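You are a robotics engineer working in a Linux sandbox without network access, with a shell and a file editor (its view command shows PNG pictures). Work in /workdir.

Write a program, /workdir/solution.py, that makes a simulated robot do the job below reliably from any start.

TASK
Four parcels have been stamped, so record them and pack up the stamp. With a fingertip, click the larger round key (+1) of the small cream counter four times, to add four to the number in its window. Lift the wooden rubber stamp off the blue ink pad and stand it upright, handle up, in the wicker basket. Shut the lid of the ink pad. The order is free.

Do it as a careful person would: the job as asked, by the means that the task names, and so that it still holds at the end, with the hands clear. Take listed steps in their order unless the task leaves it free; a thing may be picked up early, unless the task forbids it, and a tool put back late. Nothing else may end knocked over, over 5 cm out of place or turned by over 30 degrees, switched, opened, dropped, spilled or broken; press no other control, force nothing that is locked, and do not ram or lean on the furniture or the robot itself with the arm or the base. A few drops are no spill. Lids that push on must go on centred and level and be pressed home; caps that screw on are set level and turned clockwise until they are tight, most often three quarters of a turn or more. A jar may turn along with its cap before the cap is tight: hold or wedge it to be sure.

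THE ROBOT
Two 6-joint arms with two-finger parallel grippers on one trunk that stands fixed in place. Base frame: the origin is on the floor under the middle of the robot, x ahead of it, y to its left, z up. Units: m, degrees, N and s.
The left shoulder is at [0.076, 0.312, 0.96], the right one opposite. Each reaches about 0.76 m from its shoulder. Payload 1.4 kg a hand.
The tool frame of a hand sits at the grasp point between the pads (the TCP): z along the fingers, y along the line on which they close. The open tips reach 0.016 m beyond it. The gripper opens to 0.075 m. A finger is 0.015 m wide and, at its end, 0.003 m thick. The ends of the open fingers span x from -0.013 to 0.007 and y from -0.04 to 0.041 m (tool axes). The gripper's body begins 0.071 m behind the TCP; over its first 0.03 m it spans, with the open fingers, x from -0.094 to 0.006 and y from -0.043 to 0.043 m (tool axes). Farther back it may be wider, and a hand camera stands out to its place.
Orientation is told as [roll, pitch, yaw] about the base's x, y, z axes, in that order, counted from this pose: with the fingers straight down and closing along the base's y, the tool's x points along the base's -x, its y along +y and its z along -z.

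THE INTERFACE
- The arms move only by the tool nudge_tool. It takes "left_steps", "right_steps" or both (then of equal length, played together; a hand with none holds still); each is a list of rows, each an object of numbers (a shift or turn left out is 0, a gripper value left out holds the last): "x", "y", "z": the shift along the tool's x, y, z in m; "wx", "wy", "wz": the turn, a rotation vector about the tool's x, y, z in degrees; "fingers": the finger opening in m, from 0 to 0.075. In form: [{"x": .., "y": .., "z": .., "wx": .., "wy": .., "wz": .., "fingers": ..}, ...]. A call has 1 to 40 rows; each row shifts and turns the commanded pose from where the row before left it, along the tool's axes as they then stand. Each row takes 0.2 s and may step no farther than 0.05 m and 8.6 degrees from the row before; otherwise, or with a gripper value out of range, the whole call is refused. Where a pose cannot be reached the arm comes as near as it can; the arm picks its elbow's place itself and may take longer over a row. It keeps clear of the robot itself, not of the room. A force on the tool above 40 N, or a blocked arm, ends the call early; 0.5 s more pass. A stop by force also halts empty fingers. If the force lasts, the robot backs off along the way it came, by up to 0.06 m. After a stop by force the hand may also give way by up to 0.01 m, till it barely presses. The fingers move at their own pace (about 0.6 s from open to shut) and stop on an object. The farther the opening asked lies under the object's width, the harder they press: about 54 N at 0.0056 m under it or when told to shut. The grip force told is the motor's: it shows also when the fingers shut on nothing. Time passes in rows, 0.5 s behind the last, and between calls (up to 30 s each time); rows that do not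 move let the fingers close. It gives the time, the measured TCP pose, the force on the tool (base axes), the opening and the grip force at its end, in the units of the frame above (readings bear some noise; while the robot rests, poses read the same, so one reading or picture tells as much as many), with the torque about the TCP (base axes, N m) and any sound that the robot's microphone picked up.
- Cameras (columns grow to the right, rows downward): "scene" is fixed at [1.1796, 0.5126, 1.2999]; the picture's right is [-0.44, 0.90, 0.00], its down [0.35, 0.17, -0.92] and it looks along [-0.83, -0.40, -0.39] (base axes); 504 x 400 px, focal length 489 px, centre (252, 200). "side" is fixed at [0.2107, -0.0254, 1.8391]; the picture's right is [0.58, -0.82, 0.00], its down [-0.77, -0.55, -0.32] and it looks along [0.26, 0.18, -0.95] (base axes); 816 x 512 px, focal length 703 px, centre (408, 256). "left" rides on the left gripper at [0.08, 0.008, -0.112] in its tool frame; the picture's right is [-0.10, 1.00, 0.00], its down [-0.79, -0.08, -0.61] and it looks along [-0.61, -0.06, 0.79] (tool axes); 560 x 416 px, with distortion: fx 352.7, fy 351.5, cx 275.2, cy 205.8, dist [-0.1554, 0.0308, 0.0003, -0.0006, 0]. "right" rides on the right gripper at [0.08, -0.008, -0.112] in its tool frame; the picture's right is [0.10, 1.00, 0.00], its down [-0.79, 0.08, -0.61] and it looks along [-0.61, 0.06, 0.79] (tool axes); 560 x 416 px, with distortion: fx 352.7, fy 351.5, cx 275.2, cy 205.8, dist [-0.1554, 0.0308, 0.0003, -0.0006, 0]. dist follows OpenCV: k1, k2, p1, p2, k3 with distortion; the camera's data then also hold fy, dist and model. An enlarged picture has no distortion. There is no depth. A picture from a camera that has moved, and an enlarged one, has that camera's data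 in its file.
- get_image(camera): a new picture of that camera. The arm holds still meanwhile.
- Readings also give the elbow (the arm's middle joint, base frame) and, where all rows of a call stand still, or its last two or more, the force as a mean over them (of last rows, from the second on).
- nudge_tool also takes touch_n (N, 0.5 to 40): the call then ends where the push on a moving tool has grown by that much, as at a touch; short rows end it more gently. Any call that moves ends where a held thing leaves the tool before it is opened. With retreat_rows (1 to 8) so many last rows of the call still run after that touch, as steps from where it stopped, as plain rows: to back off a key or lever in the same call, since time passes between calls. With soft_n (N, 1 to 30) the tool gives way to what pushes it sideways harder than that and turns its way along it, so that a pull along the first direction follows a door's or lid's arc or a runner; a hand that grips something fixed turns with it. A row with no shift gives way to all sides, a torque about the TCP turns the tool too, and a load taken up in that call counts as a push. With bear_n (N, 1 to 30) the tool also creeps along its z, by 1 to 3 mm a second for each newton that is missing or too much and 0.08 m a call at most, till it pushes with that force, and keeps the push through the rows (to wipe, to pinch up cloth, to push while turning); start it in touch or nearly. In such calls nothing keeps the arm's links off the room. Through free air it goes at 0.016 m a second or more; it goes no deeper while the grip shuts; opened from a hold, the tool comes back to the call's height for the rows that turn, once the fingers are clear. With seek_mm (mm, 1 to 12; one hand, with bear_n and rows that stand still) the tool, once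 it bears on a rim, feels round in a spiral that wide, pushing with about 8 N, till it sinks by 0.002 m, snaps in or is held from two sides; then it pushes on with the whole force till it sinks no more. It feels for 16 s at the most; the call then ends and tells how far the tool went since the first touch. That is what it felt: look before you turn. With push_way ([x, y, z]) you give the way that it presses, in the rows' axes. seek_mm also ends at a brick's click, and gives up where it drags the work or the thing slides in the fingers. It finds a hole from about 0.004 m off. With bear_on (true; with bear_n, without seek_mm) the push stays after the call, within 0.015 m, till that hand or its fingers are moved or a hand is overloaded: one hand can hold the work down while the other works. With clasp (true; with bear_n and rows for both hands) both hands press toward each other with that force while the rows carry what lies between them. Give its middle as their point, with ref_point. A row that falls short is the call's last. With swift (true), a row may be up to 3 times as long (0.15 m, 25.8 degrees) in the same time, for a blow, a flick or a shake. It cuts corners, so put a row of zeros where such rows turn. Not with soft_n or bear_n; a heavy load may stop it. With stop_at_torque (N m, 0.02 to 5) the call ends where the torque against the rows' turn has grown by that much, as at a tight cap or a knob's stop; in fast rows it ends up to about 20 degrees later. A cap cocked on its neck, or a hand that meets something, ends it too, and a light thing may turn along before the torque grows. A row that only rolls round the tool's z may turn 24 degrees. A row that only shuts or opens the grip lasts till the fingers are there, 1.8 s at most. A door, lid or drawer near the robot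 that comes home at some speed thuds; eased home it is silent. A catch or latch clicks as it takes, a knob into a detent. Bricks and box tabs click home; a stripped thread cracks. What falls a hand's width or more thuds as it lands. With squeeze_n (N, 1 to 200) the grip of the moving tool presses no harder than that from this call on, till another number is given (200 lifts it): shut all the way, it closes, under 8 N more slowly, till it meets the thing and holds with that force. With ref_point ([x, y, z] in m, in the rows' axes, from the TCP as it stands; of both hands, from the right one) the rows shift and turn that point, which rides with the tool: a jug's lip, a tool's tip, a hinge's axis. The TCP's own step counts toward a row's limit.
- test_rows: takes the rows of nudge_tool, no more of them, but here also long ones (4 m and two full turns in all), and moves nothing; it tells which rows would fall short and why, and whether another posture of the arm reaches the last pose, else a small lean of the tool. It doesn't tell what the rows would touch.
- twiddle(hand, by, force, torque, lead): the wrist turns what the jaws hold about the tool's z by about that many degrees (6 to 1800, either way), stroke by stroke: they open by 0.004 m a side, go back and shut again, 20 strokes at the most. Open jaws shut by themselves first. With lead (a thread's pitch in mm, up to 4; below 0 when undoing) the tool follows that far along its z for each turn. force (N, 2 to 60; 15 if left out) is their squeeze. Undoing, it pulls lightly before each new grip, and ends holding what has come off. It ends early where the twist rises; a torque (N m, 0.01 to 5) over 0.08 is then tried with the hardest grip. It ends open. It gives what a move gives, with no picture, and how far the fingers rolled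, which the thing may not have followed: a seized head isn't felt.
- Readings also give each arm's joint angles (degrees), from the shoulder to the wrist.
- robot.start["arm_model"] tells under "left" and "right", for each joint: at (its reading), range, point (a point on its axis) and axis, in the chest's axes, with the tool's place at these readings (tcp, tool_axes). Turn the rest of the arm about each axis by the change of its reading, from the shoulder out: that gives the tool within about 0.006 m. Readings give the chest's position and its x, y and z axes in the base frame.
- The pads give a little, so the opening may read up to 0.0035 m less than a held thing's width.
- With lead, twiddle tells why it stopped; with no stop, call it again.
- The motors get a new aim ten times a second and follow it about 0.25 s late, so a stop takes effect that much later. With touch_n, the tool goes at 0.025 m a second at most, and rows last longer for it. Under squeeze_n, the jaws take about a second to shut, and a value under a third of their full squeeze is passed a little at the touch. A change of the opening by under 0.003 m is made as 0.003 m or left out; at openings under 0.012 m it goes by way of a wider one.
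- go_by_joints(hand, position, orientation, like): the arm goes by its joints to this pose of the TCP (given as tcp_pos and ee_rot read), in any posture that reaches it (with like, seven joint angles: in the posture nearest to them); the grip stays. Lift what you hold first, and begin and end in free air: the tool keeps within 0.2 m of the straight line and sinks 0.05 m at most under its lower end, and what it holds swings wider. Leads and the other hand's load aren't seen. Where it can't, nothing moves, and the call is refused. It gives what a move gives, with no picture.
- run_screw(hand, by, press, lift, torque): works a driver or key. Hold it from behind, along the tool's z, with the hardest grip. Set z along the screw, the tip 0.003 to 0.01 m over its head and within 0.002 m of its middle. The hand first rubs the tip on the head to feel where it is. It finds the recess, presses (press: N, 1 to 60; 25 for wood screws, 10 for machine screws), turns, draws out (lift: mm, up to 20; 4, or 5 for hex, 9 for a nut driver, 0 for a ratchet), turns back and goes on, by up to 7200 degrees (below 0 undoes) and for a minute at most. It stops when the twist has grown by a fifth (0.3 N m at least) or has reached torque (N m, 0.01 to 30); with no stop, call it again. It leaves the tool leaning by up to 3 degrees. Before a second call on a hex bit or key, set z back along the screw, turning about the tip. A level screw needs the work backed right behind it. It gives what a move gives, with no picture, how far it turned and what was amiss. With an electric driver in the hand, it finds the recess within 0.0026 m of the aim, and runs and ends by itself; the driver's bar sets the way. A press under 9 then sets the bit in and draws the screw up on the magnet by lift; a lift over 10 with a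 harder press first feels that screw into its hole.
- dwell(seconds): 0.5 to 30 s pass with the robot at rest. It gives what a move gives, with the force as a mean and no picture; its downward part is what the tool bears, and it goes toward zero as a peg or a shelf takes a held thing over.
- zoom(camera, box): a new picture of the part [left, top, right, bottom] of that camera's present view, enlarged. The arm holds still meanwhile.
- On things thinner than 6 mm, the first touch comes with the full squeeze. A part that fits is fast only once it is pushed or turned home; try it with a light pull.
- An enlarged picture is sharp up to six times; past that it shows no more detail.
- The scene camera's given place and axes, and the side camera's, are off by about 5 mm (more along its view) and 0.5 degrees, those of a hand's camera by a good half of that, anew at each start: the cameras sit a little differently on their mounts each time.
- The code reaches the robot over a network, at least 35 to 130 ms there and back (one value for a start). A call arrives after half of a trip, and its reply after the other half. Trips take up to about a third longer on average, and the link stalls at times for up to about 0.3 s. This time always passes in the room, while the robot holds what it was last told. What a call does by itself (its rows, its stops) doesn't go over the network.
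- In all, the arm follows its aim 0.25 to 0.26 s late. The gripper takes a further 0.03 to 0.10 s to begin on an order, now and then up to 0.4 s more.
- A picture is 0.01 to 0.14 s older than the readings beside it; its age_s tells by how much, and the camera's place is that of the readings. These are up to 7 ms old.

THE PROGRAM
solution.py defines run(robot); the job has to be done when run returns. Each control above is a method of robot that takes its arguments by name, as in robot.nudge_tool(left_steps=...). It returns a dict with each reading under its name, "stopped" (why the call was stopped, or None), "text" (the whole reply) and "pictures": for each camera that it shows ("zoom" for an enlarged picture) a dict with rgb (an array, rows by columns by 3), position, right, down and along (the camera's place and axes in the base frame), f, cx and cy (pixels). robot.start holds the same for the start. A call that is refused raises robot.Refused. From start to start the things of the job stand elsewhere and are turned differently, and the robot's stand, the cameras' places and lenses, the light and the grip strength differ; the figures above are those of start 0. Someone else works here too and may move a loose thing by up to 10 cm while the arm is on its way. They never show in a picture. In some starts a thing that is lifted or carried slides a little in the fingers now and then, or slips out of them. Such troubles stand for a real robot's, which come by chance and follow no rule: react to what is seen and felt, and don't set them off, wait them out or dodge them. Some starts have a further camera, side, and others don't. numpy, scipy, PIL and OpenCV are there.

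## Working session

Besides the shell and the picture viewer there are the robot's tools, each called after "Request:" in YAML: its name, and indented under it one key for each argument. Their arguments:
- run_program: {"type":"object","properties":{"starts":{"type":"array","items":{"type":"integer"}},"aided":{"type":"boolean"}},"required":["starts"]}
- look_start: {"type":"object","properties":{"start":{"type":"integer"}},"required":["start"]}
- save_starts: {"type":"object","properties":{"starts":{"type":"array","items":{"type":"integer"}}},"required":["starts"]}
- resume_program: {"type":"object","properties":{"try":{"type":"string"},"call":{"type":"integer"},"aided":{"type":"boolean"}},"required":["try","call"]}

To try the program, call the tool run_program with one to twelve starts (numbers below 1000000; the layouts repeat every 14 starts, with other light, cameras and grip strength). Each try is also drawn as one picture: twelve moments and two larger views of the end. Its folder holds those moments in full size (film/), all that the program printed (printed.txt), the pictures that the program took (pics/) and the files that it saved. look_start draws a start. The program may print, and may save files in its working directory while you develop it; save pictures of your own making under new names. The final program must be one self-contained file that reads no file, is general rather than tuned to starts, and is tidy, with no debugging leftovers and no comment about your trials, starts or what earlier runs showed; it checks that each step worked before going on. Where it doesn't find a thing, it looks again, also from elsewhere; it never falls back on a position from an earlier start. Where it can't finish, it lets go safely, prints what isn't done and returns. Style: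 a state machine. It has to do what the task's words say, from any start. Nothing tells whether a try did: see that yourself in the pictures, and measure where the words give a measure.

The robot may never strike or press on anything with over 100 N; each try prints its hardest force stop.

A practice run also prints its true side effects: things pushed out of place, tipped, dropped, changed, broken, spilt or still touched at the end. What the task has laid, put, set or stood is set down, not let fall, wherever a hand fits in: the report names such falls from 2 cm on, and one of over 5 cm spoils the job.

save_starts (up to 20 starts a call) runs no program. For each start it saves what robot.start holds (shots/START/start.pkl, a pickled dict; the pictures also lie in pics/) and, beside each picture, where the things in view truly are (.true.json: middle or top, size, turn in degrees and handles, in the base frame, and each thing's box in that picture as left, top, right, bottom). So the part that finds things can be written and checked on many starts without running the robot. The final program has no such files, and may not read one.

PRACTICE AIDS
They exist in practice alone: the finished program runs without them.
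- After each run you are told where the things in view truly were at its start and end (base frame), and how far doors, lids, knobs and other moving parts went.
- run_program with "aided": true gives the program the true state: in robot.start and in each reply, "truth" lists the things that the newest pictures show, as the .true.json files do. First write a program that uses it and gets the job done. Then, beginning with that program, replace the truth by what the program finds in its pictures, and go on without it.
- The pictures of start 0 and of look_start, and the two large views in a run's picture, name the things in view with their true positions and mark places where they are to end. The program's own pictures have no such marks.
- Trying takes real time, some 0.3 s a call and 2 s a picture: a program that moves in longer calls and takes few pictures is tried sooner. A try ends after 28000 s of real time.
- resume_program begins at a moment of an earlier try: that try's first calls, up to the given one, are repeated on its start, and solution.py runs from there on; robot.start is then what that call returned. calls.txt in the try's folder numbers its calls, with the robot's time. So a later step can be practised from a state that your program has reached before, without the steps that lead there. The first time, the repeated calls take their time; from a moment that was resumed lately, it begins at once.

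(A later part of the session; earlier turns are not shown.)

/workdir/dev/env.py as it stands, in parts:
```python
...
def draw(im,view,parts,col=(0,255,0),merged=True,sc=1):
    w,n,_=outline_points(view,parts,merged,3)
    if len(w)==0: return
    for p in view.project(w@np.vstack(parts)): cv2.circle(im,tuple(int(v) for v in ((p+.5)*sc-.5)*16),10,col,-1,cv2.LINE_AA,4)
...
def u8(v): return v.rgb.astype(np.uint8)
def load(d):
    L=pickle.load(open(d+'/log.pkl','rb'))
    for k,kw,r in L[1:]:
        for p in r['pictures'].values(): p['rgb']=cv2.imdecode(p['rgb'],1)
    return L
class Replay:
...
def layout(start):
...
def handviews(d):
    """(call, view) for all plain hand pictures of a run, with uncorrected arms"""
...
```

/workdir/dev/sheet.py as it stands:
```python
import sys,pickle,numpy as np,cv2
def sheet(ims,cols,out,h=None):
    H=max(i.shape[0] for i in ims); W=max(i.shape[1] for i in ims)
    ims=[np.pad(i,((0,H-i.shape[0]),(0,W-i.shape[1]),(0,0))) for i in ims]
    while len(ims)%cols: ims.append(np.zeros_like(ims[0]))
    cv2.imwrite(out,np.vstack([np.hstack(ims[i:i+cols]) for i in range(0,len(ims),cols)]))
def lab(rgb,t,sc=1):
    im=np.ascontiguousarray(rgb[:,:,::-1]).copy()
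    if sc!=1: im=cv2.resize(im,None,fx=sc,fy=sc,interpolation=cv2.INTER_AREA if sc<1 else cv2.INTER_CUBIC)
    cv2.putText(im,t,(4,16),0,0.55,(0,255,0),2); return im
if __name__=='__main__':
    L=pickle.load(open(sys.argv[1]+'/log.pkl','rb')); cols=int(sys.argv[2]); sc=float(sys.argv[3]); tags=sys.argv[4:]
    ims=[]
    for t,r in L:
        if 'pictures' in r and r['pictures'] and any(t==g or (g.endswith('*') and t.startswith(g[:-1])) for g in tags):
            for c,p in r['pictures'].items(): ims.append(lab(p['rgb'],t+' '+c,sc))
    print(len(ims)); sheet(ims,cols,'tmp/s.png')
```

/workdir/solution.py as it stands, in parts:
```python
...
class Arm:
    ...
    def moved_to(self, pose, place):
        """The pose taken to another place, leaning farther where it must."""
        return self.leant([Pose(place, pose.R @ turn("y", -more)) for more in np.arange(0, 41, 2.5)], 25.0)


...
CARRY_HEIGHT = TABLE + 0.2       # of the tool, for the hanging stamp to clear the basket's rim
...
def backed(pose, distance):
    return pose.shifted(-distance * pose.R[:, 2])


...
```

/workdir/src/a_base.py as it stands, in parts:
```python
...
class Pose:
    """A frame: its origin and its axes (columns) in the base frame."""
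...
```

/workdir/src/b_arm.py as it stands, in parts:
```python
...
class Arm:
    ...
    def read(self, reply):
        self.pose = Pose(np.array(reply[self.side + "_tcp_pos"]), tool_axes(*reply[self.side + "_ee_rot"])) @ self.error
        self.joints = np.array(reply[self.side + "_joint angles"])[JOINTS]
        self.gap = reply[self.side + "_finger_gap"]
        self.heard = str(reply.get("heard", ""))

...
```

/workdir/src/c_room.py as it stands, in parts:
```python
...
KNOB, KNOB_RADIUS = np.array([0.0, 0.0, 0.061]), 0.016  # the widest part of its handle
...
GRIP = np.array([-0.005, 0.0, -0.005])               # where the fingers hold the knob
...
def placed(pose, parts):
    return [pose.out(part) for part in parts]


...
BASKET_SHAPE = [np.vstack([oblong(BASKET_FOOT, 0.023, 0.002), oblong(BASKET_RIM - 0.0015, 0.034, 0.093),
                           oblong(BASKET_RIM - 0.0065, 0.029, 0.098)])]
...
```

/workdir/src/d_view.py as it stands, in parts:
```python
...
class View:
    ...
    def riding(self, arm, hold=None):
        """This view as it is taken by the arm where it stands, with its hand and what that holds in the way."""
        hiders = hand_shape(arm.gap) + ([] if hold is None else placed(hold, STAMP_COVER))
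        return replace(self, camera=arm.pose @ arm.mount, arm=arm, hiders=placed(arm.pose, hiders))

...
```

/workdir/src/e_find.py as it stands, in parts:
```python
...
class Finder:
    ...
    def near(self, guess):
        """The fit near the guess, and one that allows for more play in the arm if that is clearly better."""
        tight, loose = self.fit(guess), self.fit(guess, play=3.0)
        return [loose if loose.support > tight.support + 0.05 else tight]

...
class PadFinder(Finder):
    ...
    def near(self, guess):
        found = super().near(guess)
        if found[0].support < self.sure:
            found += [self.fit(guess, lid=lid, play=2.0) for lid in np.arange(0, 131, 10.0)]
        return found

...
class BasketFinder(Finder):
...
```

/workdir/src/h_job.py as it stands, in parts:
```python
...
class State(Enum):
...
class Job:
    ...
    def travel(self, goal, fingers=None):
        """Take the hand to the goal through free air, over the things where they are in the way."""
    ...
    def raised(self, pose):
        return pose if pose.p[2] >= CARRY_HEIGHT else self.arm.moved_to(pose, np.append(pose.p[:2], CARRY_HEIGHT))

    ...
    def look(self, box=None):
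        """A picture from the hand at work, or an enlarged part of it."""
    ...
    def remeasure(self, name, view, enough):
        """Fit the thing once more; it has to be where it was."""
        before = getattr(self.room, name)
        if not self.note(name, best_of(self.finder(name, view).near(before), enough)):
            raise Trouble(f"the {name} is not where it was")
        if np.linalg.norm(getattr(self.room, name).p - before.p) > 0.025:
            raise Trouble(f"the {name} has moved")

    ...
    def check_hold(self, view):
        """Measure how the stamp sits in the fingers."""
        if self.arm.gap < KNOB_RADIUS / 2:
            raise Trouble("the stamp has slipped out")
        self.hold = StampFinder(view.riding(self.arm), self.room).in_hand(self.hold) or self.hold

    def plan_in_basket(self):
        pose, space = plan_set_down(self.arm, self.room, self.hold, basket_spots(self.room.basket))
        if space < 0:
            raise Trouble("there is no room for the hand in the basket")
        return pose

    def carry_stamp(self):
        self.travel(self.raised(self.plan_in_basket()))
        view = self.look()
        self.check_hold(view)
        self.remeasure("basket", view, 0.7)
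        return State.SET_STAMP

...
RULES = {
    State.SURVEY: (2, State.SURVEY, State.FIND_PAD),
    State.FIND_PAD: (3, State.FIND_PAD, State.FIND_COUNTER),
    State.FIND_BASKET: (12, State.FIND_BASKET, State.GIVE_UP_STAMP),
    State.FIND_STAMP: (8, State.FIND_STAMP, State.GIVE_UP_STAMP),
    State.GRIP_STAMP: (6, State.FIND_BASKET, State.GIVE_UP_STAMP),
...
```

Request:
run_program:
  starts: [0,3,6,8,10,11]
  aided: true

```text
start 0: the program ran to its end; ended at 231 s after 156 calls; force stops 0; side effects: none; picture: runs/026_start0/film.png
truly, at the start (base frame, m): row key of the counter middle [0.542, 0.208, 0.8], slid to -0.0 (shut 0.0, open 0.002); rubber stamp middle [0.582, 0.03, 0.831], turned -90.0 degrees; work basket top [0.576, -0.178, 0.788], turned 96.0 degrees; lid of the ink pad middle [0.633, 0.03, 0.822], turned to 105.1 degrees (shut 0.0, open 180.0); work basket middle [0.576, -0.178, 0.83], turned 96.0 degrees; ink pad middle [0.582, 0.03, 0.786], turned -90.0 degrees
truly, at the end (base frame, m): row key of the counter middle [0.542, 0.208, 0.8], slid to -0.0 (shut 0.0, open 0.002); rubber stamp middle [0.589, -0.179, 0.827], turned -108.0 degrees; work basket top [0.576, -0.178, 0.788], turned 96.0 degrees; lid of the ink pad middle [0.588, 0.027, 0.795], turned to -0.0 degrees (shut 0.0, open 180.0); zero key of the counter middle [0.536, 0.184, 0.8], slid to -0.0 (shut 0.0, open 0.002); row counter middle [0.56, 0.2, 0.79], turned -90.0 degrees; work basket middle [0.576, -0.178, 0.83], turned 96.0 degrees
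truly, parts that move: row key of the counter slides from 0 (shut) to 2 (open) mm: -0 at the start, -0 to 1.2 on the way, -0 at the end; lid of the ink pad turns from 0 (shut) to 180 (open) degrees: 105.1 at the start, -0 to 105.3 on the way, -0 at the end; zero key of the counter slides from 0 (shut) to 2 (open) mm: -0 at the start, -0 to -0 on the way, -0 at the end
GRIP_STAMP: the stamp is not where it was
CARRY_STAMP: the basket is not where it was
SHUT_LID: the pad is not where it was
SHUT_LID: the pad is not where it was
CLICK_KEY: the counter has moved
Done.

start 3: the program ran to its end; ended at 237 s after 156 calls; force stops 0; side effects: none; picture: runs/026_start3/film.png
truly, at the start (base frame, m): row key of the counter middle [0.442, 0.208, 0.8], slid to -0.0 (shut 0.0, open 0.002); rubber stamp middle [0.509, 0.03, 0.831], turned -90.0 degrees; work basket top [0.462, -0.176, 0.788], turned -152.0 degrees; lid of the ink pad middle [0.56, 0.03, 0.822], turned to 105.1 degrees (shut 0.0, open 180.0); work basket middle [0.462, -0.176, 0.83], turned -152.0 degrees; ink pad middle [0.509, 0.03, 0.786], turned -90.0 degrees; zero key of the counter middle [0.436, 0.184, 0.8], slid to -0.0 (shut 0.0, open 0.002); lever of the button press middle [0.643, 0.582, 1.087], turned to -0.0 degrees (shut 0.0, open 62.0); row counter middle [0.46, 0.2, 0.79], turned -90.0 degrees
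truly, at the end (base frame, m): row key of the counter middle [0.441, 0.208, 0.8], slid to -0.0 (shut 0.0, open 0.002); rubber stamp middle [0.449, -0.195, 0.827], turned -125.0 degrees; work basket top [0.462, -0.176, 0.788], turned -152.0 degrees; lid of the ink pad middle [0.508, 0.029, 0.795], turned to -0.0 degrees (shut 0.0, open 180.0); zero key of the counter middle [0.435, 0.184, 0.8], slid to -0.0 (shut 0.0, open 0.002); work basket middle [0.462, -0.176, 0.83], turned -152.0 degrees; row counter middle [0.459, 0.2, 0.79], turned -90.0 degrees; lever of the button press middle [0.643, 0.582, 1.087], turned to -0.0 degrees (shut 0.0, open 62.0)
truly, parts that move: row key of the counter slides from 0 (shut) to 2 (open) mm: -0 at the start, -0 to 1 on the way, -0 at the end; lid of the ink pad turns from 0 (shut) to 180 (open) degrees: 105.1 at the start, -0 to 105.1 on the way, -0 at the end; zero key of the counter slides from 0 (shut) to 2 (open) mm: -0 at the start, -0 to -0 on the way, -0 at the end; lever of the button press turns from 0 (shut) to 62 (open) degrees: -0 at the start, -0 to -0 on the way, -0 at the end; kitchen scale tare button slides from 0 (shut) to 2 (open) mm: -0 at the start, -0 to -0 on the way, -0 at the end
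GRIP_STAMP: the stamp is not where it was
SHUT_LID: the pad has moved
SHUT_LID: the pad has moved
CLICK_KEY: the counter is not where it was
Done.

start 6: the program ran to its end; ended at 234 s after 148 calls; force stops 0; side effects: none; picture: runs/026_start6/film.png
truly, at the start (base frame, m): row key of the counter middle [0.492, 0.208, 0.8], slid to -0.0 (shut 0.0, open 0.002); rubber stamp middle [0.48, -0.082, 0.831], turned -90.0 degrees; work basket top [0.537, -0.363, 0.788], turned 150.0 degrees; lid of the ink pad middle [0.531, -0.082, 0.822], turned to 105.1 degrees (shut 0.0, open 180.0); ink pad middle [0.48, -0.082, 0.786], turned -90.0 degrees; work basket middle [0.537, -0.363, 0.83], turned 150.0 degrees; zero key of the counter middle [0.486, 0.184, 0.8], slid to -0.0 (shut 0.0, open 0.002); row counter middle [0.51, 0.2, 0.79], turned -90.0 degrees; lever of the button press middle [0.693, 0.582, 1.087], turned to -0.0 degrees (shut 0.0, open 62.0)
truly, at the end (base frame, m): row key of the counter middle [0.492, 0.208, 0.8], slid to -0.0 (shut 0.0, open 0.002); rubber stamp middle [0.542, -0.361, 0.827], turned -109.0 degrees; work basket top [0.537, -0.363, 0.788], turned 150.0 degrees; lid of the ink pad middle [0.48, -0.082, 0.795], turned to -0.0 degrees (shut 0.0, open 180.0); work basket middle [0.537, -0.363, 0.83], turned 150.0 degrees; zero key of the counter middle [0.486, 0.184, 0.8], slid to -0.0 (shut 0.0, open 0.002); row counter middle [0.51, 0.2, 0.79], turned -90.0 degrees; ink pad middle [0.48, -0.082, 0.786], turned -90.0 degrees
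truly, parts that move: row key of the counter slides from 0 (shut) to 2 (open) mm: -0 at the start, -0 to 1.1 on the way, -0 at the end; lid of the ink pad turns from 0 (shut) to 180 (open) degrees: 105.1 at the start, -0 to 105.1 on the way, -0 at the end; zero key of the counter slides from 0 (shut) to 2 (open) mm: -0 at the start, -0 to -0 on the way, -0 at the end; lever of the button press turns from 0 (shut) to 62 (open) degrees: -0 at the start, -0 to -0 on the way, -0 at the end; kitchen scale tare button slides from 0 (shut) to 2 (open) mm: -0 at the start, -0 to -0 on the way, -0 at the end
GRIP_STAMP: the stamp is not where it was
CARRY_STAMP: the basket is not where it was
CLICK_KEY: the counter is not where it was
Done.

start 8: the program ran to its end; ended at 231 s after 160 calls; force stops 0; side effects: none; picture: runs/026_start8/film.png
truly, at the start (base frame, m): row key of the counter middle [0.492, 0.208, 0.8], slid to -0.0 (shut 0.0, open 0.002); rubber stamp middle [0.48, -0.125, 0.831], turned -90.0 degrees; work basket top [0.513, -0.512, 0.788], turned 110.0 degrees; lid of the ink pad middle [0.531, -0.125, 0.822], turned to 105.1 degrees (shut 0.0, open 180.0); zero key of the counter middle [0.486, 0.184, 0.8], slid to -0.0 (shut 0.0, open 0.002); row counter middle [0.51, 0.2, 0.79], turned -90.0 degrees; ink pad middle [0.48, -0.125, 0.786], turned -90.0 degrees; work basket middle [0.513, -0.512, 0.83], turned 110.0 degrees
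truly, at the end (base frame, m): row key of the counter middle [0.492, 0.208, 0.8], slid to -0.0 (shut 0.0, open 0.002); rubber stamp middle [0.514, -0.512, 0.827], turned -141.0 degrees; work basket top [0.513, -0.512, 0.788], turned 110.0 degrees; lid of the ink pad middle [0.479, -0.126, 0.795], turned to -0.0 degrees (shut 0.0, open 180.0); work basket middle [0.513, -0.512, 0.83], turned 110.0 degrees; zero key of the counter middle [0.486, 0.184, 0.8], slid to -0.0 (shut 0.0, open 0.002); row counter middle [0.51, 0.2, 0.79], turned -90.0 degrees; ink pad middle [0.479, -0.126, 0.786], turned -91.0 degrees
truly, parts that move: row key of the counter slides from 0 (shut) to 2 (open) mm: -0 at the start, -0 to 1.1 on the way, -0 at the end; lid of the ink pad turns from 0 (shut) to 180 (open) degrees: 105.1 at the start, -0 to 105.1 on the way, -0 at the end; zero key of the counter slides from 0 (shut) to 2 (open) mm: -0 at the start, -0 to -0 on the way, -0 at the end; kitchen scale tare button slides from 0 (shut) to 2 (open) mm: -0 at the start, -0 to -0 on the way, -0 at the end
GRIP_STAMP: the stamp is not where it was
CARRY_STAMP: the basket is not where it was
SHUT_LID: the pad is not where it was
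SHUT_LID: the pad is not where it was
CLICK_KEY: the counter is not where it was
Done.

start 10: the program ran to its end; ended at 223 s after 157 calls; force stops 0; side effects: none; picture: runs/026_start10/film.png
truly, at the start (base frame, m): row key of the counter middle [0.492, 0.208, 0.8], slid to -0.0 (shut 0.0, open 0.002); rubber stamp middle [0.48, 0.068, 0.831], turned -90.0 degrees; work basket top [0.508, -0.299, 0.788], turned 42.0 degrees; lid of the ink pad middle [0.531, 0.068, 0.822], turned to 105.1 degrees (shut 0.0, open 180.0); zero key of the counter middle [0.486, 0.184, 0.8], slid to -0.0 (shut 0.0, open 0.002); ink pad middle [0.48, 0.068, 0.786], turned -90.0 degrees; row counter middle [0.51, 0.2, 0.79], turned -90.0 degrees; work basket middle [0.508, -0.299, 0.83], turned 42.0 degrees
truly, at the end (base frame, m): row key of the counter middle [0.491, 0.208, 0.8], slid to -0.0 (shut 0.0, open 0.002); rubber stamp middle [0.511, -0.3, 0.827], turned -161.0 degrees; work basket top [0.508, -0.299, 0.788], turned 42.0 degrees; lid of the ink pad middle [0.48, 0.068, 0.795], turned to -0.0 degrees (shut 0.0, open 180.0); work basket middle [0.508, -0.299, 0.83], turned 42.0 degrees; zero key of the counter middle [0.485, 0.184, 0.8], slid to -0.0 (shut 0.0, open 0.002); row counter middle [0.509, 0.2, 0.79], turned -90.0 degrees; ink pad middle [0.48, 0.068, 0.786], turned -90.0 degrees
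truly, parts that move: row key of the counter slides from 0 (shut) to 2 (open) mm: -0 at the start, -0 to 1.1 on the way, -0 at the end; lid of the ink pad turns from 0 (shut) to 180 (open) degrees: 105.1 at the start, -0 to 105.1 on the way, -0 at the end; zero key of the counter slides from 0 (shut) to 2 (open) mm: -0 at the start, -0 to -0 on the way, -0 at the end; kitchen scale tare button slides from 0 (shut) to 2 (open) mm: -0 at the start, -0 to -0 on the way, -0 at the end
GRIP_STAMP: the stamp is not where it was
CARRY_STAMP: the basket has moved
SHUT_LID: the pad has moved
SHUT_LID: a pose lies out of the left hand's reach
CLICK_KEY: the counter has moved
Done.

start 11: the program ran to its end; ended at 233 s after 150 calls; force stops 0; side effects: none; picture: runs/026_start11/film.png
truly, at the start (base frame, m): row key of the counter middle [0.542, 0.158, 0.8], slid to -0.0 (shut 0.0, open 0.002); rubber stamp middle [0.53, 0.053, 0.831], turned -90.0 degrees; work basket top [0.628, -0.212, 0.788], turned -80.0 degrees; lid of the ink pad middle [0.581, 0.053, 0.822], turned to 105.1 degrees (shut 0.0, open 180.0); ink pad middle [0.53, 0.053, 0.786], turned -90.0 degrees; zero key of the counter middle [0.536, 0.134, 0.8], slid to -0.0 (shut 0.0, open 0.002); work basket middle [0.628, -0.212, 0.83], turned -80.0 degrees
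truly, at the end (base frame, m): row key of the counter middle [0.542, 0.158, 0.8], slid to -0.0 (shut 0.0, open 0.002); rubber stamp middle [0.622, -0.216, 0.827], turned -102.0 degrees; work basket top [0.628, -0.212, 0.788], turned -80.0 degrees; lid of the ink pad middle [0.534, 0.051, 0.795], turned to -0.0 degrees (shut 0.0, open 180.0); zero key of the counter middle [0.536, 0.134, 0.8], slid to -0.0 (shut 0.0, open 0.002); row counter middle [0.56, 0.15, 0.79], turned -90.0 degrees; work basket middle [0.628, -0.212, 0.83], turned -80.0 degrees
truly, parts that move: row key of the counter slides from 0 (shut) to 2 (open) mm: -0 at the start, -0 to 1 on the way, -0 at the end; lid of the ink pad turns from 0 (shut) to 180 (open) degrees: 105.1 at the start, -0 to 105.1 on the way, -0 at the end; zero key of the counter slides from 0 (shut) to 2 (open) mm: -0 at the start, -0 to -0 on the way, -0 at the end; kitchen scale tare button slides from 0 (shut) to 2 (open) mm: -0 at the start, -0 to -0 on the way, -0 at the end; lever of the button press turns from 0 (shut) to 62 (open) degrees: -0 at the start, -0 to -0 on the way, -0 at the end
GRIP_STAMP: the stamp is not where it was
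CARRY_STAMP: the basket is not where it was
CARRY_STAMP: the basket is not where it was
CARRY_STAMP: the basket is not where it was
CARRY_STAMP: the basket is not where it was
CARRY_STAMP: the basket is not where it was
CLICK_KEY: the counter is not where it was
Done.
```

```bash
cd /workdir; grep -E 'basket|SHIFT|TROUBLE' runs/026_start11/notes.txt | grep -v TRUE| cut -c1-130 | head -24; for s in 0 3 6 8 10; do grep -A6 '^CARRY' runs/026_start$s/notes.txt | grep -E 'basket sup|NOT' | cut -c1-60; done; cat > dev/q10.py <<'EOF'
exec(open('dev/env.py').read())
import copy
def collect(d,upto='set_stamp'):
    L=load(d); rb=Replay(L); out=[]
    V=handviews(d); return V
import re
d='runs/026_start11'; ns=[int(m) for m in re.findall(r'(\d+) basket NOT SEEN',open(d+'/notes.txt').read())]
ims=[]
for i,v in handviews(d):
    if i in ns[1:3]:
        room=layout(11); v=v.riding(v.arm,Pose(GRIP,np.eye(3))@Pose(-KNOB,np.eye(3))) if 0 else v
        f=BasketFinder(v,room); q=f.near(room.basket)[0]
        im=u8(v).copy(); draw(im,v,placed(q.error@q.pose,BASKET_SHAPE)); ims+=[lab(im,f'{i} {q.support:.2f}',.65),lab(cv2.cvtColor((f.edges.image*255).astype(np.uint8),cv2.COLOR_GRAY2RGB),'',.65)]
sheet(ims,4,'tmp/s.png')
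EOF
export OMP_NUM_THREADS=1 OPENBLAS_NUM_THREADS=1; python3 dev/q10.py
```

```text
  glance ('counter', [570.0, 157.0], 0) ('pad', [538.0, 59.0], 0) ('basket', [633.0, -198.0], 98)
  8 r basket sup 0.90 [ 631.4 -209.2  780. ] yaw 102  err [ 0.8 -0.   1.8] [ 0.1  0.1 -0. ] 
  10 r basket sup 0.92 [ 631.6 -210.   780. ] yaw 103  err [ 0.8 -0.   1.8] [ 0.1  0.1 -0. ] 
   SHIFT ['pad', 'stamp'] [ -8.8 -57.9   0. ] 12
  TROUBLE the stamp is not where it was []
  18 r basket sup 0.90 [ 632.4 -208.1  780. ] yaw 102  err [ 0.  -0.   0.1] [-0.5 -1.   0.3] 
   SHIFT ['basket'] [-63.5 -54.4   0. ] 3
  31 basket NOT SEEN [0.04, 0.04]
  TROUBLE the basket is not where it was []
  34 r basket sup 0.94 [ 627.8 -205.4  780. ] yaw 103  err [ 0.3 -0.   0.7] [-1.3 -0.9  0.7] 
  36 r basket sup 0.94 [ 633.2 -204.4  780. ] yaw 103  err [ 0.3 -0.   0.7] [-1.3 -0.9  0.7] 
  38 basket NOT SEEN [0.69, 0.72]
  TROUBLE the basket is not where it was []
  41 r basket sup 0.91 [ 633.3 -205.7  780. ] yaw 103  err [ 0.3 -0.   0.7] [-1.3 -0.9  0.7] 
  43 basket NOT SEEN [0.65, 0.7]
  TROUBLE the basket is not where it was []
  46 r basket sup 0.93 [ 634.  -204.5  780. ] yaw 103  err [ 0.3 -0.   0.7] [-1.3 -0.9  0.7] 
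  48 basket NOT SEEN [0.67, 0.69]
  TROUBLE the basket is not where it was []
  51 r basket sup 0.93 [ 634.  -205.5  780. ] yaw 103  err [ 0.3 -0.   0.7] [-1.3 -0.9  0.7] 
  53 basket NOT SEEN [0.7, 0.71]
  TROUBLE the basket is not where it was []
  56 r basket sup 0.93 [ 632.6 -205.2  780. ] yaw 103  err [ 0.3 -0.   0.7] [-1.3 -0.9  0.7] 
  58 r basket sup 0.78 [ 631.1 -210.2  780. ] yaw 104  err [ 0.3 -0.   0.7] [-1.3 -0.9  0.7] 
  32 basket NOT SEEN [0.29, 0.29]
  47 r basket sup 0.99 [ 587.2 -173.5  780. ] yaw 93  err [1
  47 r basket sup 0.99 [ 459.8 -176.9  780. ] yaw 38  err [ 
  34 basket NOT SEEN [0.01, 0.01]
  48 r basket sup 0.87 [ 551.6 -360.1  780. ] yaw 150  err [
  31 basket NOT SEEN [0.16, 0.0]
  47 r basket sup 0.95 [ 513.4 -523.2  780. ] yaw 114  err [
  39 r basket sup 0.95 [ 520.6 -306.1  780. ] yaw 37  err [ 
  44 r basket sup 0.86 [ 518.3 -305.4  780. ] yaw 40  err [ 
```

View /workdir/tmp/s.png

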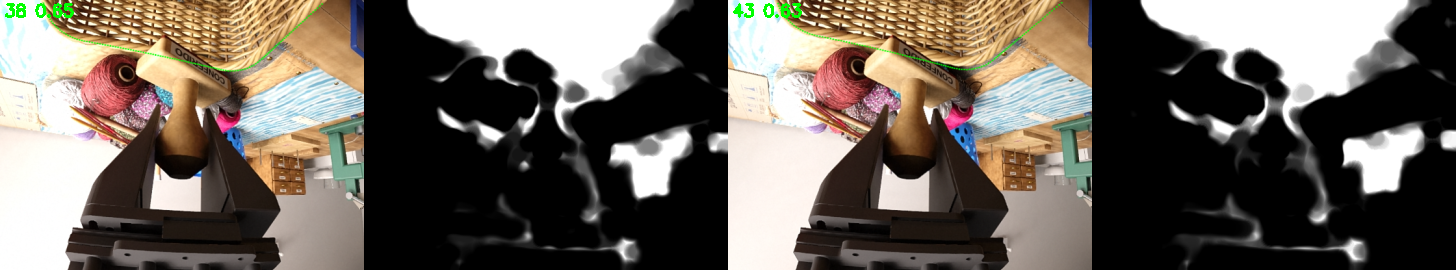

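```bash
cd /workdir; python3 - <<'EOF'
def sub(f,a,b):
    s=open(f).read(); assert s.count(a)==1,(f,a,s.count(a)); open(f,'w').write(s.replace(a,b))
sub('src/h_job.py','''        self.travel(self.raised(self.plan_in_basket()))
        view = self.look()
        self.check_hold(view)
        self.remeasure("basket", view, 0.7)
''','''        """Bring the stamp to where the fingers point into the basket, and see that the basket is still there."""
        down = self.plan_in_basket()
        self.travel(self.arm.moved_to(down, backed(down, (down.p[2] - CARRY_HEIGHT) / down.R[2, 2]).p))
        view = self.look()
        self.check_hold(view)
        self.remeasure("basket", view, 0.62)
''')
EOF
cat > dev/stamp_mode.py <<'EOF'

# ---- dev: the stamp only
RULES[State.CHECK_LID] = (0, State.DONE, State.DONE)
EOF
cat src/*.py dev/trailer.py dev/stamp_mode.py > solution.py; python3 -m py_compile solution.py
```

```text
(no output)
```

Request:
run_program:
  starts: [0,4,11,12,13,25,104,207]
  aided: true

```text
start 0: the program ran to its end; ended at 63 s after 45 calls; force stops 0; side effects: none; picture: runs/027_start0/film.png
truly, at the start (base frame, m): row key of the counter middle [0.542, 0.208, 0.8], slid to -0.0 (shut 0.0, open 0.002); rubber stamp middle [0.582, 0.03, 0.831], turned -90.0 degrees; work basket top [0.576, -0.178, 0.788], turned 96.0 degrees; lid of the ink pad middle [0.633, 0.03, 0.822], turned to 105.1 degrees (shut 0.0, open 180.0); work basket middle [0.576, -0.178, 0.83], turned 96.0 degrees; ink pad middle [0.582, 0.03, 0.786], turned -90.0 degrees
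truly, at the end (base frame, m): row key of the counter middle [0.542, 0.208, 0.8], slid to -0.0 (shut 0.0, open 0.002); rubber stamp middle [0.573, -0.183, 0.827], turned -117.0 degrees; work basket top [0.576, -0.178, 0.788], turned 96.0 degrees; lid of the ink pad middle [0.633, 0.03, 0.822], turned to 105.1 degrees (shut 0.0, open 180.0); work basket middle [0.576, -0.178, 0.83], turned 96.0 degrees; ink pad middle [0.582, 0.03, 0.786], turned -90.0 degrees; ball of ladder ribbon middle [0.813, -0.046, 0.833], turned 75.0 degrees; roll of cotton twine middle [0.886, -0.163, 0.836], turned 79.0 degrees; ball of ladder ribbon middle [0.893, -0.077, 0.832], turned 80.0 degrees; zero key of the counter middle [0.536, 0.184, 0.8], slid to -0.0 (shut 0.0, open 0.002); spool of waxed cord middle [0.845, 0.056, 0.815], turned 153.0 degrees; row counter middle [0.56, 0.2, 0.79], turned -90.0 degrees; wrapped ball of striped viscose middle [0.906, 0.014, 0.835], turned 73.0 degrees; slack turn of waxed cord middle [0.836, 0.105, 0.798]; thread-guide mast middle [0.963, -0.064, 0.896], turned -21.0 degrees
truly, parts that move: row key of the counter slides from 0 (shut) to 2 (open) mm: -0 at the start, -0 to -0 on the way, -0 at the end; lid of the ink pad turns from 0 (shut) to 180 (open) degrees: 105.1 at the start, 105.1 to 105.1 on the way, 105.1 at the end; zero key of the counter slides from 0 (shut) to 2 (open) mm: -0 at the start, -0 to -0 on the way, -0 at the end; kitchen scale tare button slides from 0 (shut) to 2 (open) mm: -0 at the start, -0 to -0 on the way, -0 at the end
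Not done: the lid of the ink pad is not shut; 0 instead of 4 have been added to the counter.

start 4: the program ran to its end; ended at 52 s after 33 calls; force stops 0; side effects: none; picture: runs/027_start4/film.png
truly, at the start (base frame, m): row key of the counter middle [0.492, 0.258, 0.8], slid to -0.0 (shut 0.0, open 0.002); rubber stamp middle [0.48, 0.029, 0.831], turned -90.0 degrees; work basket top [0.556, -0.191, 0.788], turned 2.0 degrees; lid of the ink pad middle [0.531, 0.029, 0.822], turned to 105.1 degrees (shut 0.0, open 180.0); ink pad middle [0.48, 0.029, 0.786], turned -90.0 degrees; work basket middle [0.556, -0.191, 0.83], turned 2.0 degrees; zero key of the counter middle [0.486, 0.234, 0.8], slid to -0.0 (shut 0.0, open 0.002); row counter middle [0.51, 0.25, 0.79], turned -90.0 degrees
truly, at the end (base frame, m): row key of the counter middle [0.492, 0.258, 0.8], slid to -0.0 (shut 0.0, open 0.002); rubber stamp middle [0.554, -0.194, 0.827], turned -145.0 degrees; work basket top [0.556, -0.191, 0.788], turned 2.0 degrees; lid of the ink pad middle [0.531, 0.028, 0.822], turned to 105.1 degrees (shut 0.0, open 180.0); work basket middle [0.556, -0.191, 0.83], turned 2.0 degrees; ink pad middle [0.48, 0.028, 0.786], turned -90.0 degrees; ball of ladder ribbon middle [0.763, 0.004, 0.833], turned 75.0 degrees; roll of cotton twine middle [0.836, -0.113, 0.836], turned 79.0 degrees; row counter middle [0.51, 0.25, 0.79], turned -90.0 degrees; kitchen scale tare button middle [0.734, -0.485, 0.799], slid to -0.0 (shut 0.0, open 0.002); ball of ladder ribbon middle [0.843, -0.027, 0.832], turned 80.0 degrees; kitchen scale middle [0.82, -0.43, 0.789], turned -90.0 degrees; spool of waxed cord middle [0.795, 0.106, 0.815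], turned 153.0 degrees; thread-guide mast middle [0.913, -0.014, 0.896], turned -21.0 degrees; wrapped ball of striped viscose middle [0.856, 0.064, 0.835], turned 73.0 degrees; ball of ladder ribbon middle [0.922, -0.041, 0.837], turned 92.0 degrees
truly, parts that move: row key of the counter slides from 0 (shut) to 2 (open) mm: -0 at the start, -0 to -0 on the way, -0 at the end; lid of the ink pad turns from 0 (shut) to 180 (open) degrees: 105.1 at the start, 105.1 to 105.1 on the way, 105.1 at the end; zero key of the counter slides from 0 (shut) to 2 (open) mm: -0 at the start, -0 to -0 on the way, -0 at the end; kitchen scale tare button slides from 0 (shut) to 2 (open) mm: -0 at the start, -0 to -0 on the way, -0 at the end
Not done: the lid of the ink pad is not shut; 0 instead of 4 have been added to the counter.

start 11: the program ran to its end; ended at 64 s after 43 calls; force stops 0; side effects: none; picture: runs/027_start11/film.png
truly, at the start (base frame, m): row key of the counter middle [0.542, 0.158, 0.8], slid to -0.0 (shut 0.0, open 0.002); rubber stamp middle [0.53, 0.053, 0.831], turned -90.0 degrees; work basket top [0.628, -0.212, 0.788], turned -80.0 degrees; lid of the ink pad middle [0.581, 0.053, 0.822], turned to 105.1 degrees (shut 0.0, open 180.0); ink pad middle [0.53, 0.053, 0.786], turned -90.0 degrees; zero key of the counter middle [0.536, 0.134, 0.8], slid to -0.0 (shut 0.0, open 0.002); work basket middle [0.628, -0.212, 0.83], turned -80.0 degrees
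truly, at the end (base frame, m): row key of the counter middle [0.542, 0.158, 0.8], slid to -0.0 (shut 0.0, open 0.002); rubber stamp middle [0.621, -0.209, 0.827], turned -103.0 degrees; work basket top [0.628, -0.212, 0.788], turned -80.0 degrees; lid of the ink pad middle [0.581, 0.053, 0.822], turned to 105.1 degrees (shut 0.0, open 180.0); work basket middle [0.628, -0.212, 0.83], turned -80.0 degrees; ball of ladder ribbon middle [0.813, -0.096, 0.833], turned 75.0 degrees; ink pad middle [0.53, 0.053, 0.786], turned -90.0 degrees; roll of cotton twine middle [0.886, -0.213, 0.836], turned 79.0 degrees; ball of ladder ribbon middle [0.893, -0.127, 0.832], turned 80.0 degrees; spool of waxed cord middle [0.845, 0.006, 0.815], turned 153.0 degrees; zero key of the counter middle [0.536, 0.134, 0.8], slid to -0.0 (shut 0.0, open 0.002); wrapped ball of striped viscose middle [0.906, -0.036, 0.835], turned 73.0 degrees; row counter middle [0.56, 0.15, 0.79], turned -90.0 degrees; slack turn of waxed cord middle [0.836, 0.055, 0.798]; thread-guide mast middle [0.963, -0.114, 0.896], turned -21.0 degrees; ball of ladder ribbon middle [0.972, -0.141, 0.837], turned 92.0 degrees
truly, parts that move: row key of the counter slides from 0 (shut) to 2 (open) mm: -0 at the start, -0 to -0 on the way, -0 at the end; lid of the ink pad turns from 0 (shut) to 180 (open) degrees: 105.1 at the start, 105.1 to 105.1 on the way, 105.1 at the end; zero key of the counter slides from 0 (shut) to 2 (open) mm: -0 at the start, -0 to -0 on the way, -0 at the end; kitchen scale tare button slides from 0 (shut) to 2 (open) mm: -0 at the start, -0 to -0 on the way, -0 at the end
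Not done: the lid of the ink pad is not shut; 0 instead of 4 have been added to the counter.

start 12: the program ran to its end; ended at 57 s after 36 calls; force stops 0; side effects: none; picture: runs/027_start12/film.png
truly, at the start (base frame, m): row key of the counter middle [0.542, 0.258, 0.8], slid to -0.0 (shut 0.0, open 0.002); rubber stamp middle [0.53, 0.012, 0.831], turned -90.0 degrees; work basket top [0.599, -0.292, 0.788], turned 124.0 degrees; lid of the ink pad middle [0.581, 0.012, 0.822], turned to 105.1 degrees (shut 0.0, open 180.0); ink pad middle [0.53, 0.012, 0.786], turned -90.0 degrees; work basket middle [0.599, -0.292, 0.83], turned 124.0 degrees; zero key of the counter middle [0.536, 0.234, 0.8], slid to -0.0 (shut 0.0, open 0.002); row counter middle [0.56, 0.25, 0.79], turned -90.0 degrees
truly, at the end (base frame, m): row key of the counter middle [0.542, 0.258, 0.8], slid to -0.0 (shut 0.0, open 0.002); rubber stamp middle [0.601, -0.289, 0.827], turned -92.0 degrees; work basket top [0.599, -0.292, 0.788], turned 124.0 degrees; lid of the ink pad middle [0.581, 0.012, 0.822], turned to 105.1 degrees (shut 0.0, open 180.0); work basket middle [0.599, -0.292, 0.83], turned 124.0 degrees; kitchen scale tare button middle [0.784, -0.485, 0.799], slid to -0.0 (shut 0.0, open 0.002); ink pad middle [0.53, 0.012, 0.786], turned -90.0 degrees; kitchen scale middle [0.87, -0.43, 0.789], turned -90.0 degrees; zero key of the counter middle [0.536, 0.234, 0.8], slid to -0.0 (shut 0.0, open 0.002); roll of cotton twine middle [0.886, -0.113, 0.836], turned 79.0 degrees; ball of ladder ribbon middle [0.813, 0.004, 0.833], turned 75.0 degrees; row counter middle [0.56, 0.25, 0.79], turned -90.0 degrees; ball of ladder ribbon middle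 [0.893, -0.027, 0.832], turned 80.0 degrees
truly, parts that move: row key of the counter slides from 0 (shut) to 2 (open) mm: -0 at the start, -0 to -0 on the way, -0 at the end; lid of the ink pad turns from 0 (shut) to 180 (open) degrees: 105.1 at the start, 105.1 to 105.1 on the way, 105.1 at the end; zero key of the counter slides from 0 (shut) to 2 (open) mm: -0 at the start, -0 to -0 on the way, -0 at the end; kitchen scale tare button slides from 0 (shut) to 2 (open) mm: -0 at the start, -0 to -0 on the way, -0 at the end
Not done: the lid of the ink pad is not shut; 0 instead of 4 have been added to the counter.

start 13: the program ran to its end; ended at 56 s after 38 calls; force stops 0; side effects: none; picture: runs/027_start13/film.png
truly, at the start (base frame, m): row key of the counter middle [0.492, 0.158, 0.8], slid to -0.0 (shut 0.0, open 0.002); rubber stamp middle [0.429, -0.02, 0.831], turned -90.0 degrees; work basket top [0.547, -0.404, 0.788], turned -127.0 degrees; lid of the ink pad middle [0.48, -0.02, 0.822], turned to 105.1 degrees (shut 0.0, open 180.0); ink pad middle [0.429, -0.02, 0.786], turned -90.0 degrees; work basket middle [0.547, -0.404, 0.83], turned -127.0 degrees; lever of the button press middle [0.693, 0.532, 1.087], turned to -0.0 degrees (shut 0.0, open 62.0); zero key of the counter middle [0.486, 0.134, 0.8], slid to -0.0 (shut 0.0, open 0.002); row counter middle [0.51, 0.15, 0.79], turned -90.0 degrees
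truly, at the end (base frame, m): row key of the counter middle [0.492, 0.158, 0.8], slid to -0.0 (shut 0.0, open 0.002); rubber stamp middle [0.545, -0.409, 0.827], turned -141.0 degrees; work basket top [0.547, -0.404, 0.788], turned -127.0 degrees; lid of the ink pad middle [0.479, -0.019, 0.822], turned to 105.1 degrees (shut 0.0, open 180.0); work basket middle [0.547, -0.404, 0.83], turned -127.0 degrees; kitchen scale tare button middle [0.734, -0.585, 0.799], slid to -0.0 (shut 0.0, open 0.002); kitchen scale middle [0.82, -0.53, 0.789], turned -90.0 degrees; roll of cotton twine middle [0.836, -0.213, 0.836], turned 79.0 degrees; zero key of the counter middle [0.486, 0.134, 0.8], slid to -0.0 (shut 0.0, open 0.002); ball of ladder ribbon middle [0.763, -0.096, 0.833], turned 75.0 degrees; row counter middle [0.51, 0.15, 0.79], turned -90.0 degrees; ink pad middle [0.429, -0.019, 0.786], turned -90.0 degrees; ball of ladder ribbon middle [0.843, -0.127, 0.832], turned 80.0 degrees; lever of the button press middle [0.693, 0.532, 1.087], turned to -0.0 degrees (shut 0.0, open 62.0)
truly, parts that move: row key of the counter slides from 0 (shut) to 2 (open) mm: -0 at the start, -0 to -0 on the way, -0 at the end; lid of the ink pad turns from 0 (shut) to 180 (open) degrees: 105.1 at the start, 105.1 to 105.1 on the way, 105.1 at the end; lever of the button press turns from 0 (shut) to 62 (open) degrees: -0 at the start, -0 to -0 on the way, -0 at the end; zero key of the counter slides from 0 (shut) to 2 (open) mm: -0 at the start, -0 to -0 on the way, -0 at the end; kitchen scale tare button slides from 0 (shut) to 2 (open) mm: -0 at the start, -0 to -0 on the way, -0 at the end
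Not done: the lid of the ink pad is not shut; 0 instead of 4 have been added to the counter.

start 25: the program ran to its end; ended at 61 s after 41 calls; force stops 0; side effects: none; picture: runs/027_start25/film.png
truly, at the start (base frame, m): row key of the counter middle [0.542, 0.158, 0.8], slid to -0.0 (shut 0.0, open 0.002); rubber stamp middle [0.53, 0.053, 0.831], turned -90.0 degrees; work basket top [0.628, -0.212, 0.788], turned -80.0 degrees; lid of the ink pad middle [0.581, 0.053, 0.822], turned to 105.1 degrees (shut 0.0, open 180.0); ink pad middle [0.53, 0.053, 0.786], turned -90.0 degrees; zero key of the counter middle [0.536, 0.134, 0.8], slid to -0.0 (shut 0.0, open 0.002); work basket middle [0.628, -0.212, 0.83], turned -80.0 degrees
truly, at the end (base frame, m): row key of the counter middle [0.542, 0.158, 0.8], slid to -0.0 (shut 0.0, open 0.002); rubber stamp middle [0.629, -0.211, 0.827], turned -103.0 degrees; work basket top [0.628, -0.212, 0.788], turned -80.0 degrees; lid of the ink pad middle [0.581, 0.053, 0.822], turned to 105.1 degrees (shut 0.0, open 180.0); work basket middle [0.628, -0.212, 0.83], turned -80.0 degrees; ball of ladder ribbon middle [0.813, -0.096, 0.833], turned 75.0 degrees; ink pad middle [0.53, 0.053, 0.786], turned -90.0 degrees; roll of cotton twine middle [0.886, -0.213, 0.836], turned 79.0 degrees; ball of ladder ribbon middle [0.893, -0.127, 0.832], turned 80.0 degrees; spool of waxed cord middle [0.845, 0.006, 0.815], turned 153.0 degrees; zero key of the counter middle [0.536, 0.134, 0.8], slid to -0.0 (shut 0.0, open 0.002); wrapped ball of striped viscose middle [0.906, -0.036, 0.835], turned 73.0 degrees; thread-guide mast middle [0.963, -0.114, 0.896], turned -21.0 degrees; slack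 turn of waxed cord middle [0.836, 0.055, 0.798]; row counter middle [0.56, 0.15, 0.79], turned -90.0 degrees; ball of ladder ribbon middle [0.972, -0.141, 0.837], turned 92.0 degrees
truly, parts that move: row key of the counter slides from 0 (shut) to 2 (open) mm: -0 at the start, -0 to -0 on the way, -0 at the end; lid of the ink pad turns from 0 (shut) to 180 (open) degrees: 105.1 at the start, 105.1 to 105.1 on the way, 105.1 at the end; zero key of the counter slides from 0 (shut) to 2 (open) mm: -0 at the start, -0 to -0 on the way, -0 at the end
Not done: the lid of the ink pad is not shut; 0 instead of 4 have been added to the counter.

start 104: the program ran to its end; ended at 46 s after 31 calls; force stops 0; side effects: none; picture: runs/027_start104/film.png
truly, at the start (base frame, m): row key of the counter middle [0.492, 0.208, 0.8], slid to -0.0 (shut 0.0, open 0.002); rubber stamp middle [0.48, -0.082, 0.831], turned -90.0 degrees; work basket top [0.537, -0.363, 0.788], turned 150.0 degrees; lid of the ink pad middle [0.531, -0.082, 0.822], turned to 105.1 degrees (shut 0.0, open 180.0); ink pad middle [0.48, -0.082, 0.786], turned -90.0 degrees; work basket middle [0.537, -0.363, 0.83], turned 150.0 degrees; zero key of the counter middle [0.486, 0.184, 0.8], slid to -0.0 (shut 0.0, open 0.002); row counter middle [0.51, 0.2, 0.79], turned -90.0 degrees; lever of the button press middle [0.693, 0.582, 1.087], turned to -0.0 degrees (shut 0.0, open 62.0)
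truly, at the end (base frame, m): row key of the counter middle [0.492, 0.208, 0.8], slid to -0.0 (shut 0.0, open 0.002); rubber stamp middle [0.535, -0.369, 0.827], turned -94.0 degrees; work basket top [0.537, -0.363, 0.788], turned 150.0 degrees; lid of the ink pad middle [0.531, -0.082, 0.822], turned to 105.1 degrees (shut 0.0, open 180.0); work basket middle [0.537, -0.363, 0.83], turned 150.0 degrees; kitchen scale tare button middle [0.734, -0.535, 0.799], slid to -0.0 (shut 0.0, open 0.002); ink pad middle [0.48, -0.082, 0.786], turned -90.0 degrees; kitchen scale middle [0.82, -0.48, 0.789], turned -90.0 degrees; zero key of the counter middle [0.486, 0.184, 0.8], slid to -0.0 (shut 0.0, open 0.002); row counter middle [0.51, 0.2, 0.79], turned -90.0 degrees; roll of cotton twine middle [0.836, -0.163, 0.836], turned 79.0 degrees; ball of ladder ribbon middle [0.763, -0.046, 0.833], turned 75.0 degrees
truly, parts that move: row key of the counter slides from 0 (shut) to 2 (open) mm: -0 at the start, -0 to -0 on the way, -0 at the end; lid of the ink pad turns from 0 (shut) to 180 (open) degrees: 105.1 at the start, 105.1 to 105.1 on the way, 105.1 at the end; zero key of the counter slides from 0 (shut) to 2 (open) mm: -0 at the start, -0 to -0 on the way, -0 at the end; lever of the button press turns from 0 (shut) to 62 (open) degrees: -0 at the start, -0 to -0 on the way, -0 at the end; kitchen scale tare button slides from 0 (shut) to 2 (open) mm: -0 at the start, -0 to -0 on the way, -0 at the end
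Not done: the lid of the ink pad is not shut; 0 instead of 4 have been added to the counter.

start 207: the program ran to its end; ended at 51 s after 33 calls; force stops 0; side effects: none; picture: runs/027_start207/film.png
truly, at the start (base frame, m): row key of the counter middle [0.542, 0.158, 0.8], slid to -0.0 (shut 0.0, open 0.002); rubber stamp middle [0.53, 0.053, 0.831], turned -90.0 degrees; work basket top [0.628, -0.212, 0.788], turned -80.0 degrees; lid of the ink pad middle [0.581, 0.053, 0.822], turned to 105.1 degrees (shut 0.0, open 180.0); ink pad middle [0.53, 0.053, 0.786], turned -90.0 degrees; zero key of the counter middle [0.536, 0.134, 0.8], slid to -0.0 (shut 0.0, open 0.002); work basket middle [0.628, -0.212, 0.83], turned -80.0 degrees; row counter middle [0.56, 0.15, 0.79], turned -90.0 degrees
truly, at the end (base frame, m): row key of the counter middle [0.542, 0.158, 0.8], slid to -0.0 (shut 0.0, open 0.002); rubber stamp middle [0.626, -0.211, 0.827], turned -102.0 degrees; work basket top [0.628, -0.212, 0.788], turned -80.0 degrees; lid of the ink pad middle [0.581, 0.053, 0.822], turned to 105.1 degrees (shut 0.0, open 180.0); work basket middle [0.628, -0.212, 0.83], turned -80.0 degrees; ball of ladder ribbon middle [0.813, -0.096, 0.833], turned 75.0 degrees; ink pad middle [0.53, 0.053, 0.786], turned -90.0 degrees; roll of cotton twine middle [0.886, -0.213, 0.836], turned 79.0 degrees; ball of ladder ribbon middle [0.893, -0.127, 0.832], turned 80.0 degrees; spool of waxed cord middle [0.845, 0.006, 0.815], turned 153.0 degrees; zero key of the counter middle [0.536, 0.134, 0.8], slid to -0.0 (shut 0.0, open 0.002); wrapped ball of striped viscose middle [0.906, -0.036, 0.835], turned 73.0 degrees; row counter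 middle [0.56, 0.15, 0.79], turned -90.0 degrees; slack turn of waxed cord middle [0.836, 0.055, 0.798]; thread-guide mast middle [0.963, -0.114, 0.896], turned -21.0 degrees; ball of ladder ribbon middle [0.972, -0.141, 0.837], turned 92.0 degrees
truly, parts that move: row key of the counter slides from 0 (shut) to 2 (open) mm: -0 at the start, -0 to -0 on the way, -0 at the end; lid of the ink pad turns from 0 (shut) to 180 (open) degrees: 105.1 at the start, 105.1 to 105.1 on the way, 105.1 at the end; zero key of the counter slides from 0 (shut) to 2 (open) mm: -0 at the start, -0 to -0 on the way, -0 at the end
Not done: the lid of the ink pad is not shut; 0 instead of 4 have been added to the counter.
```

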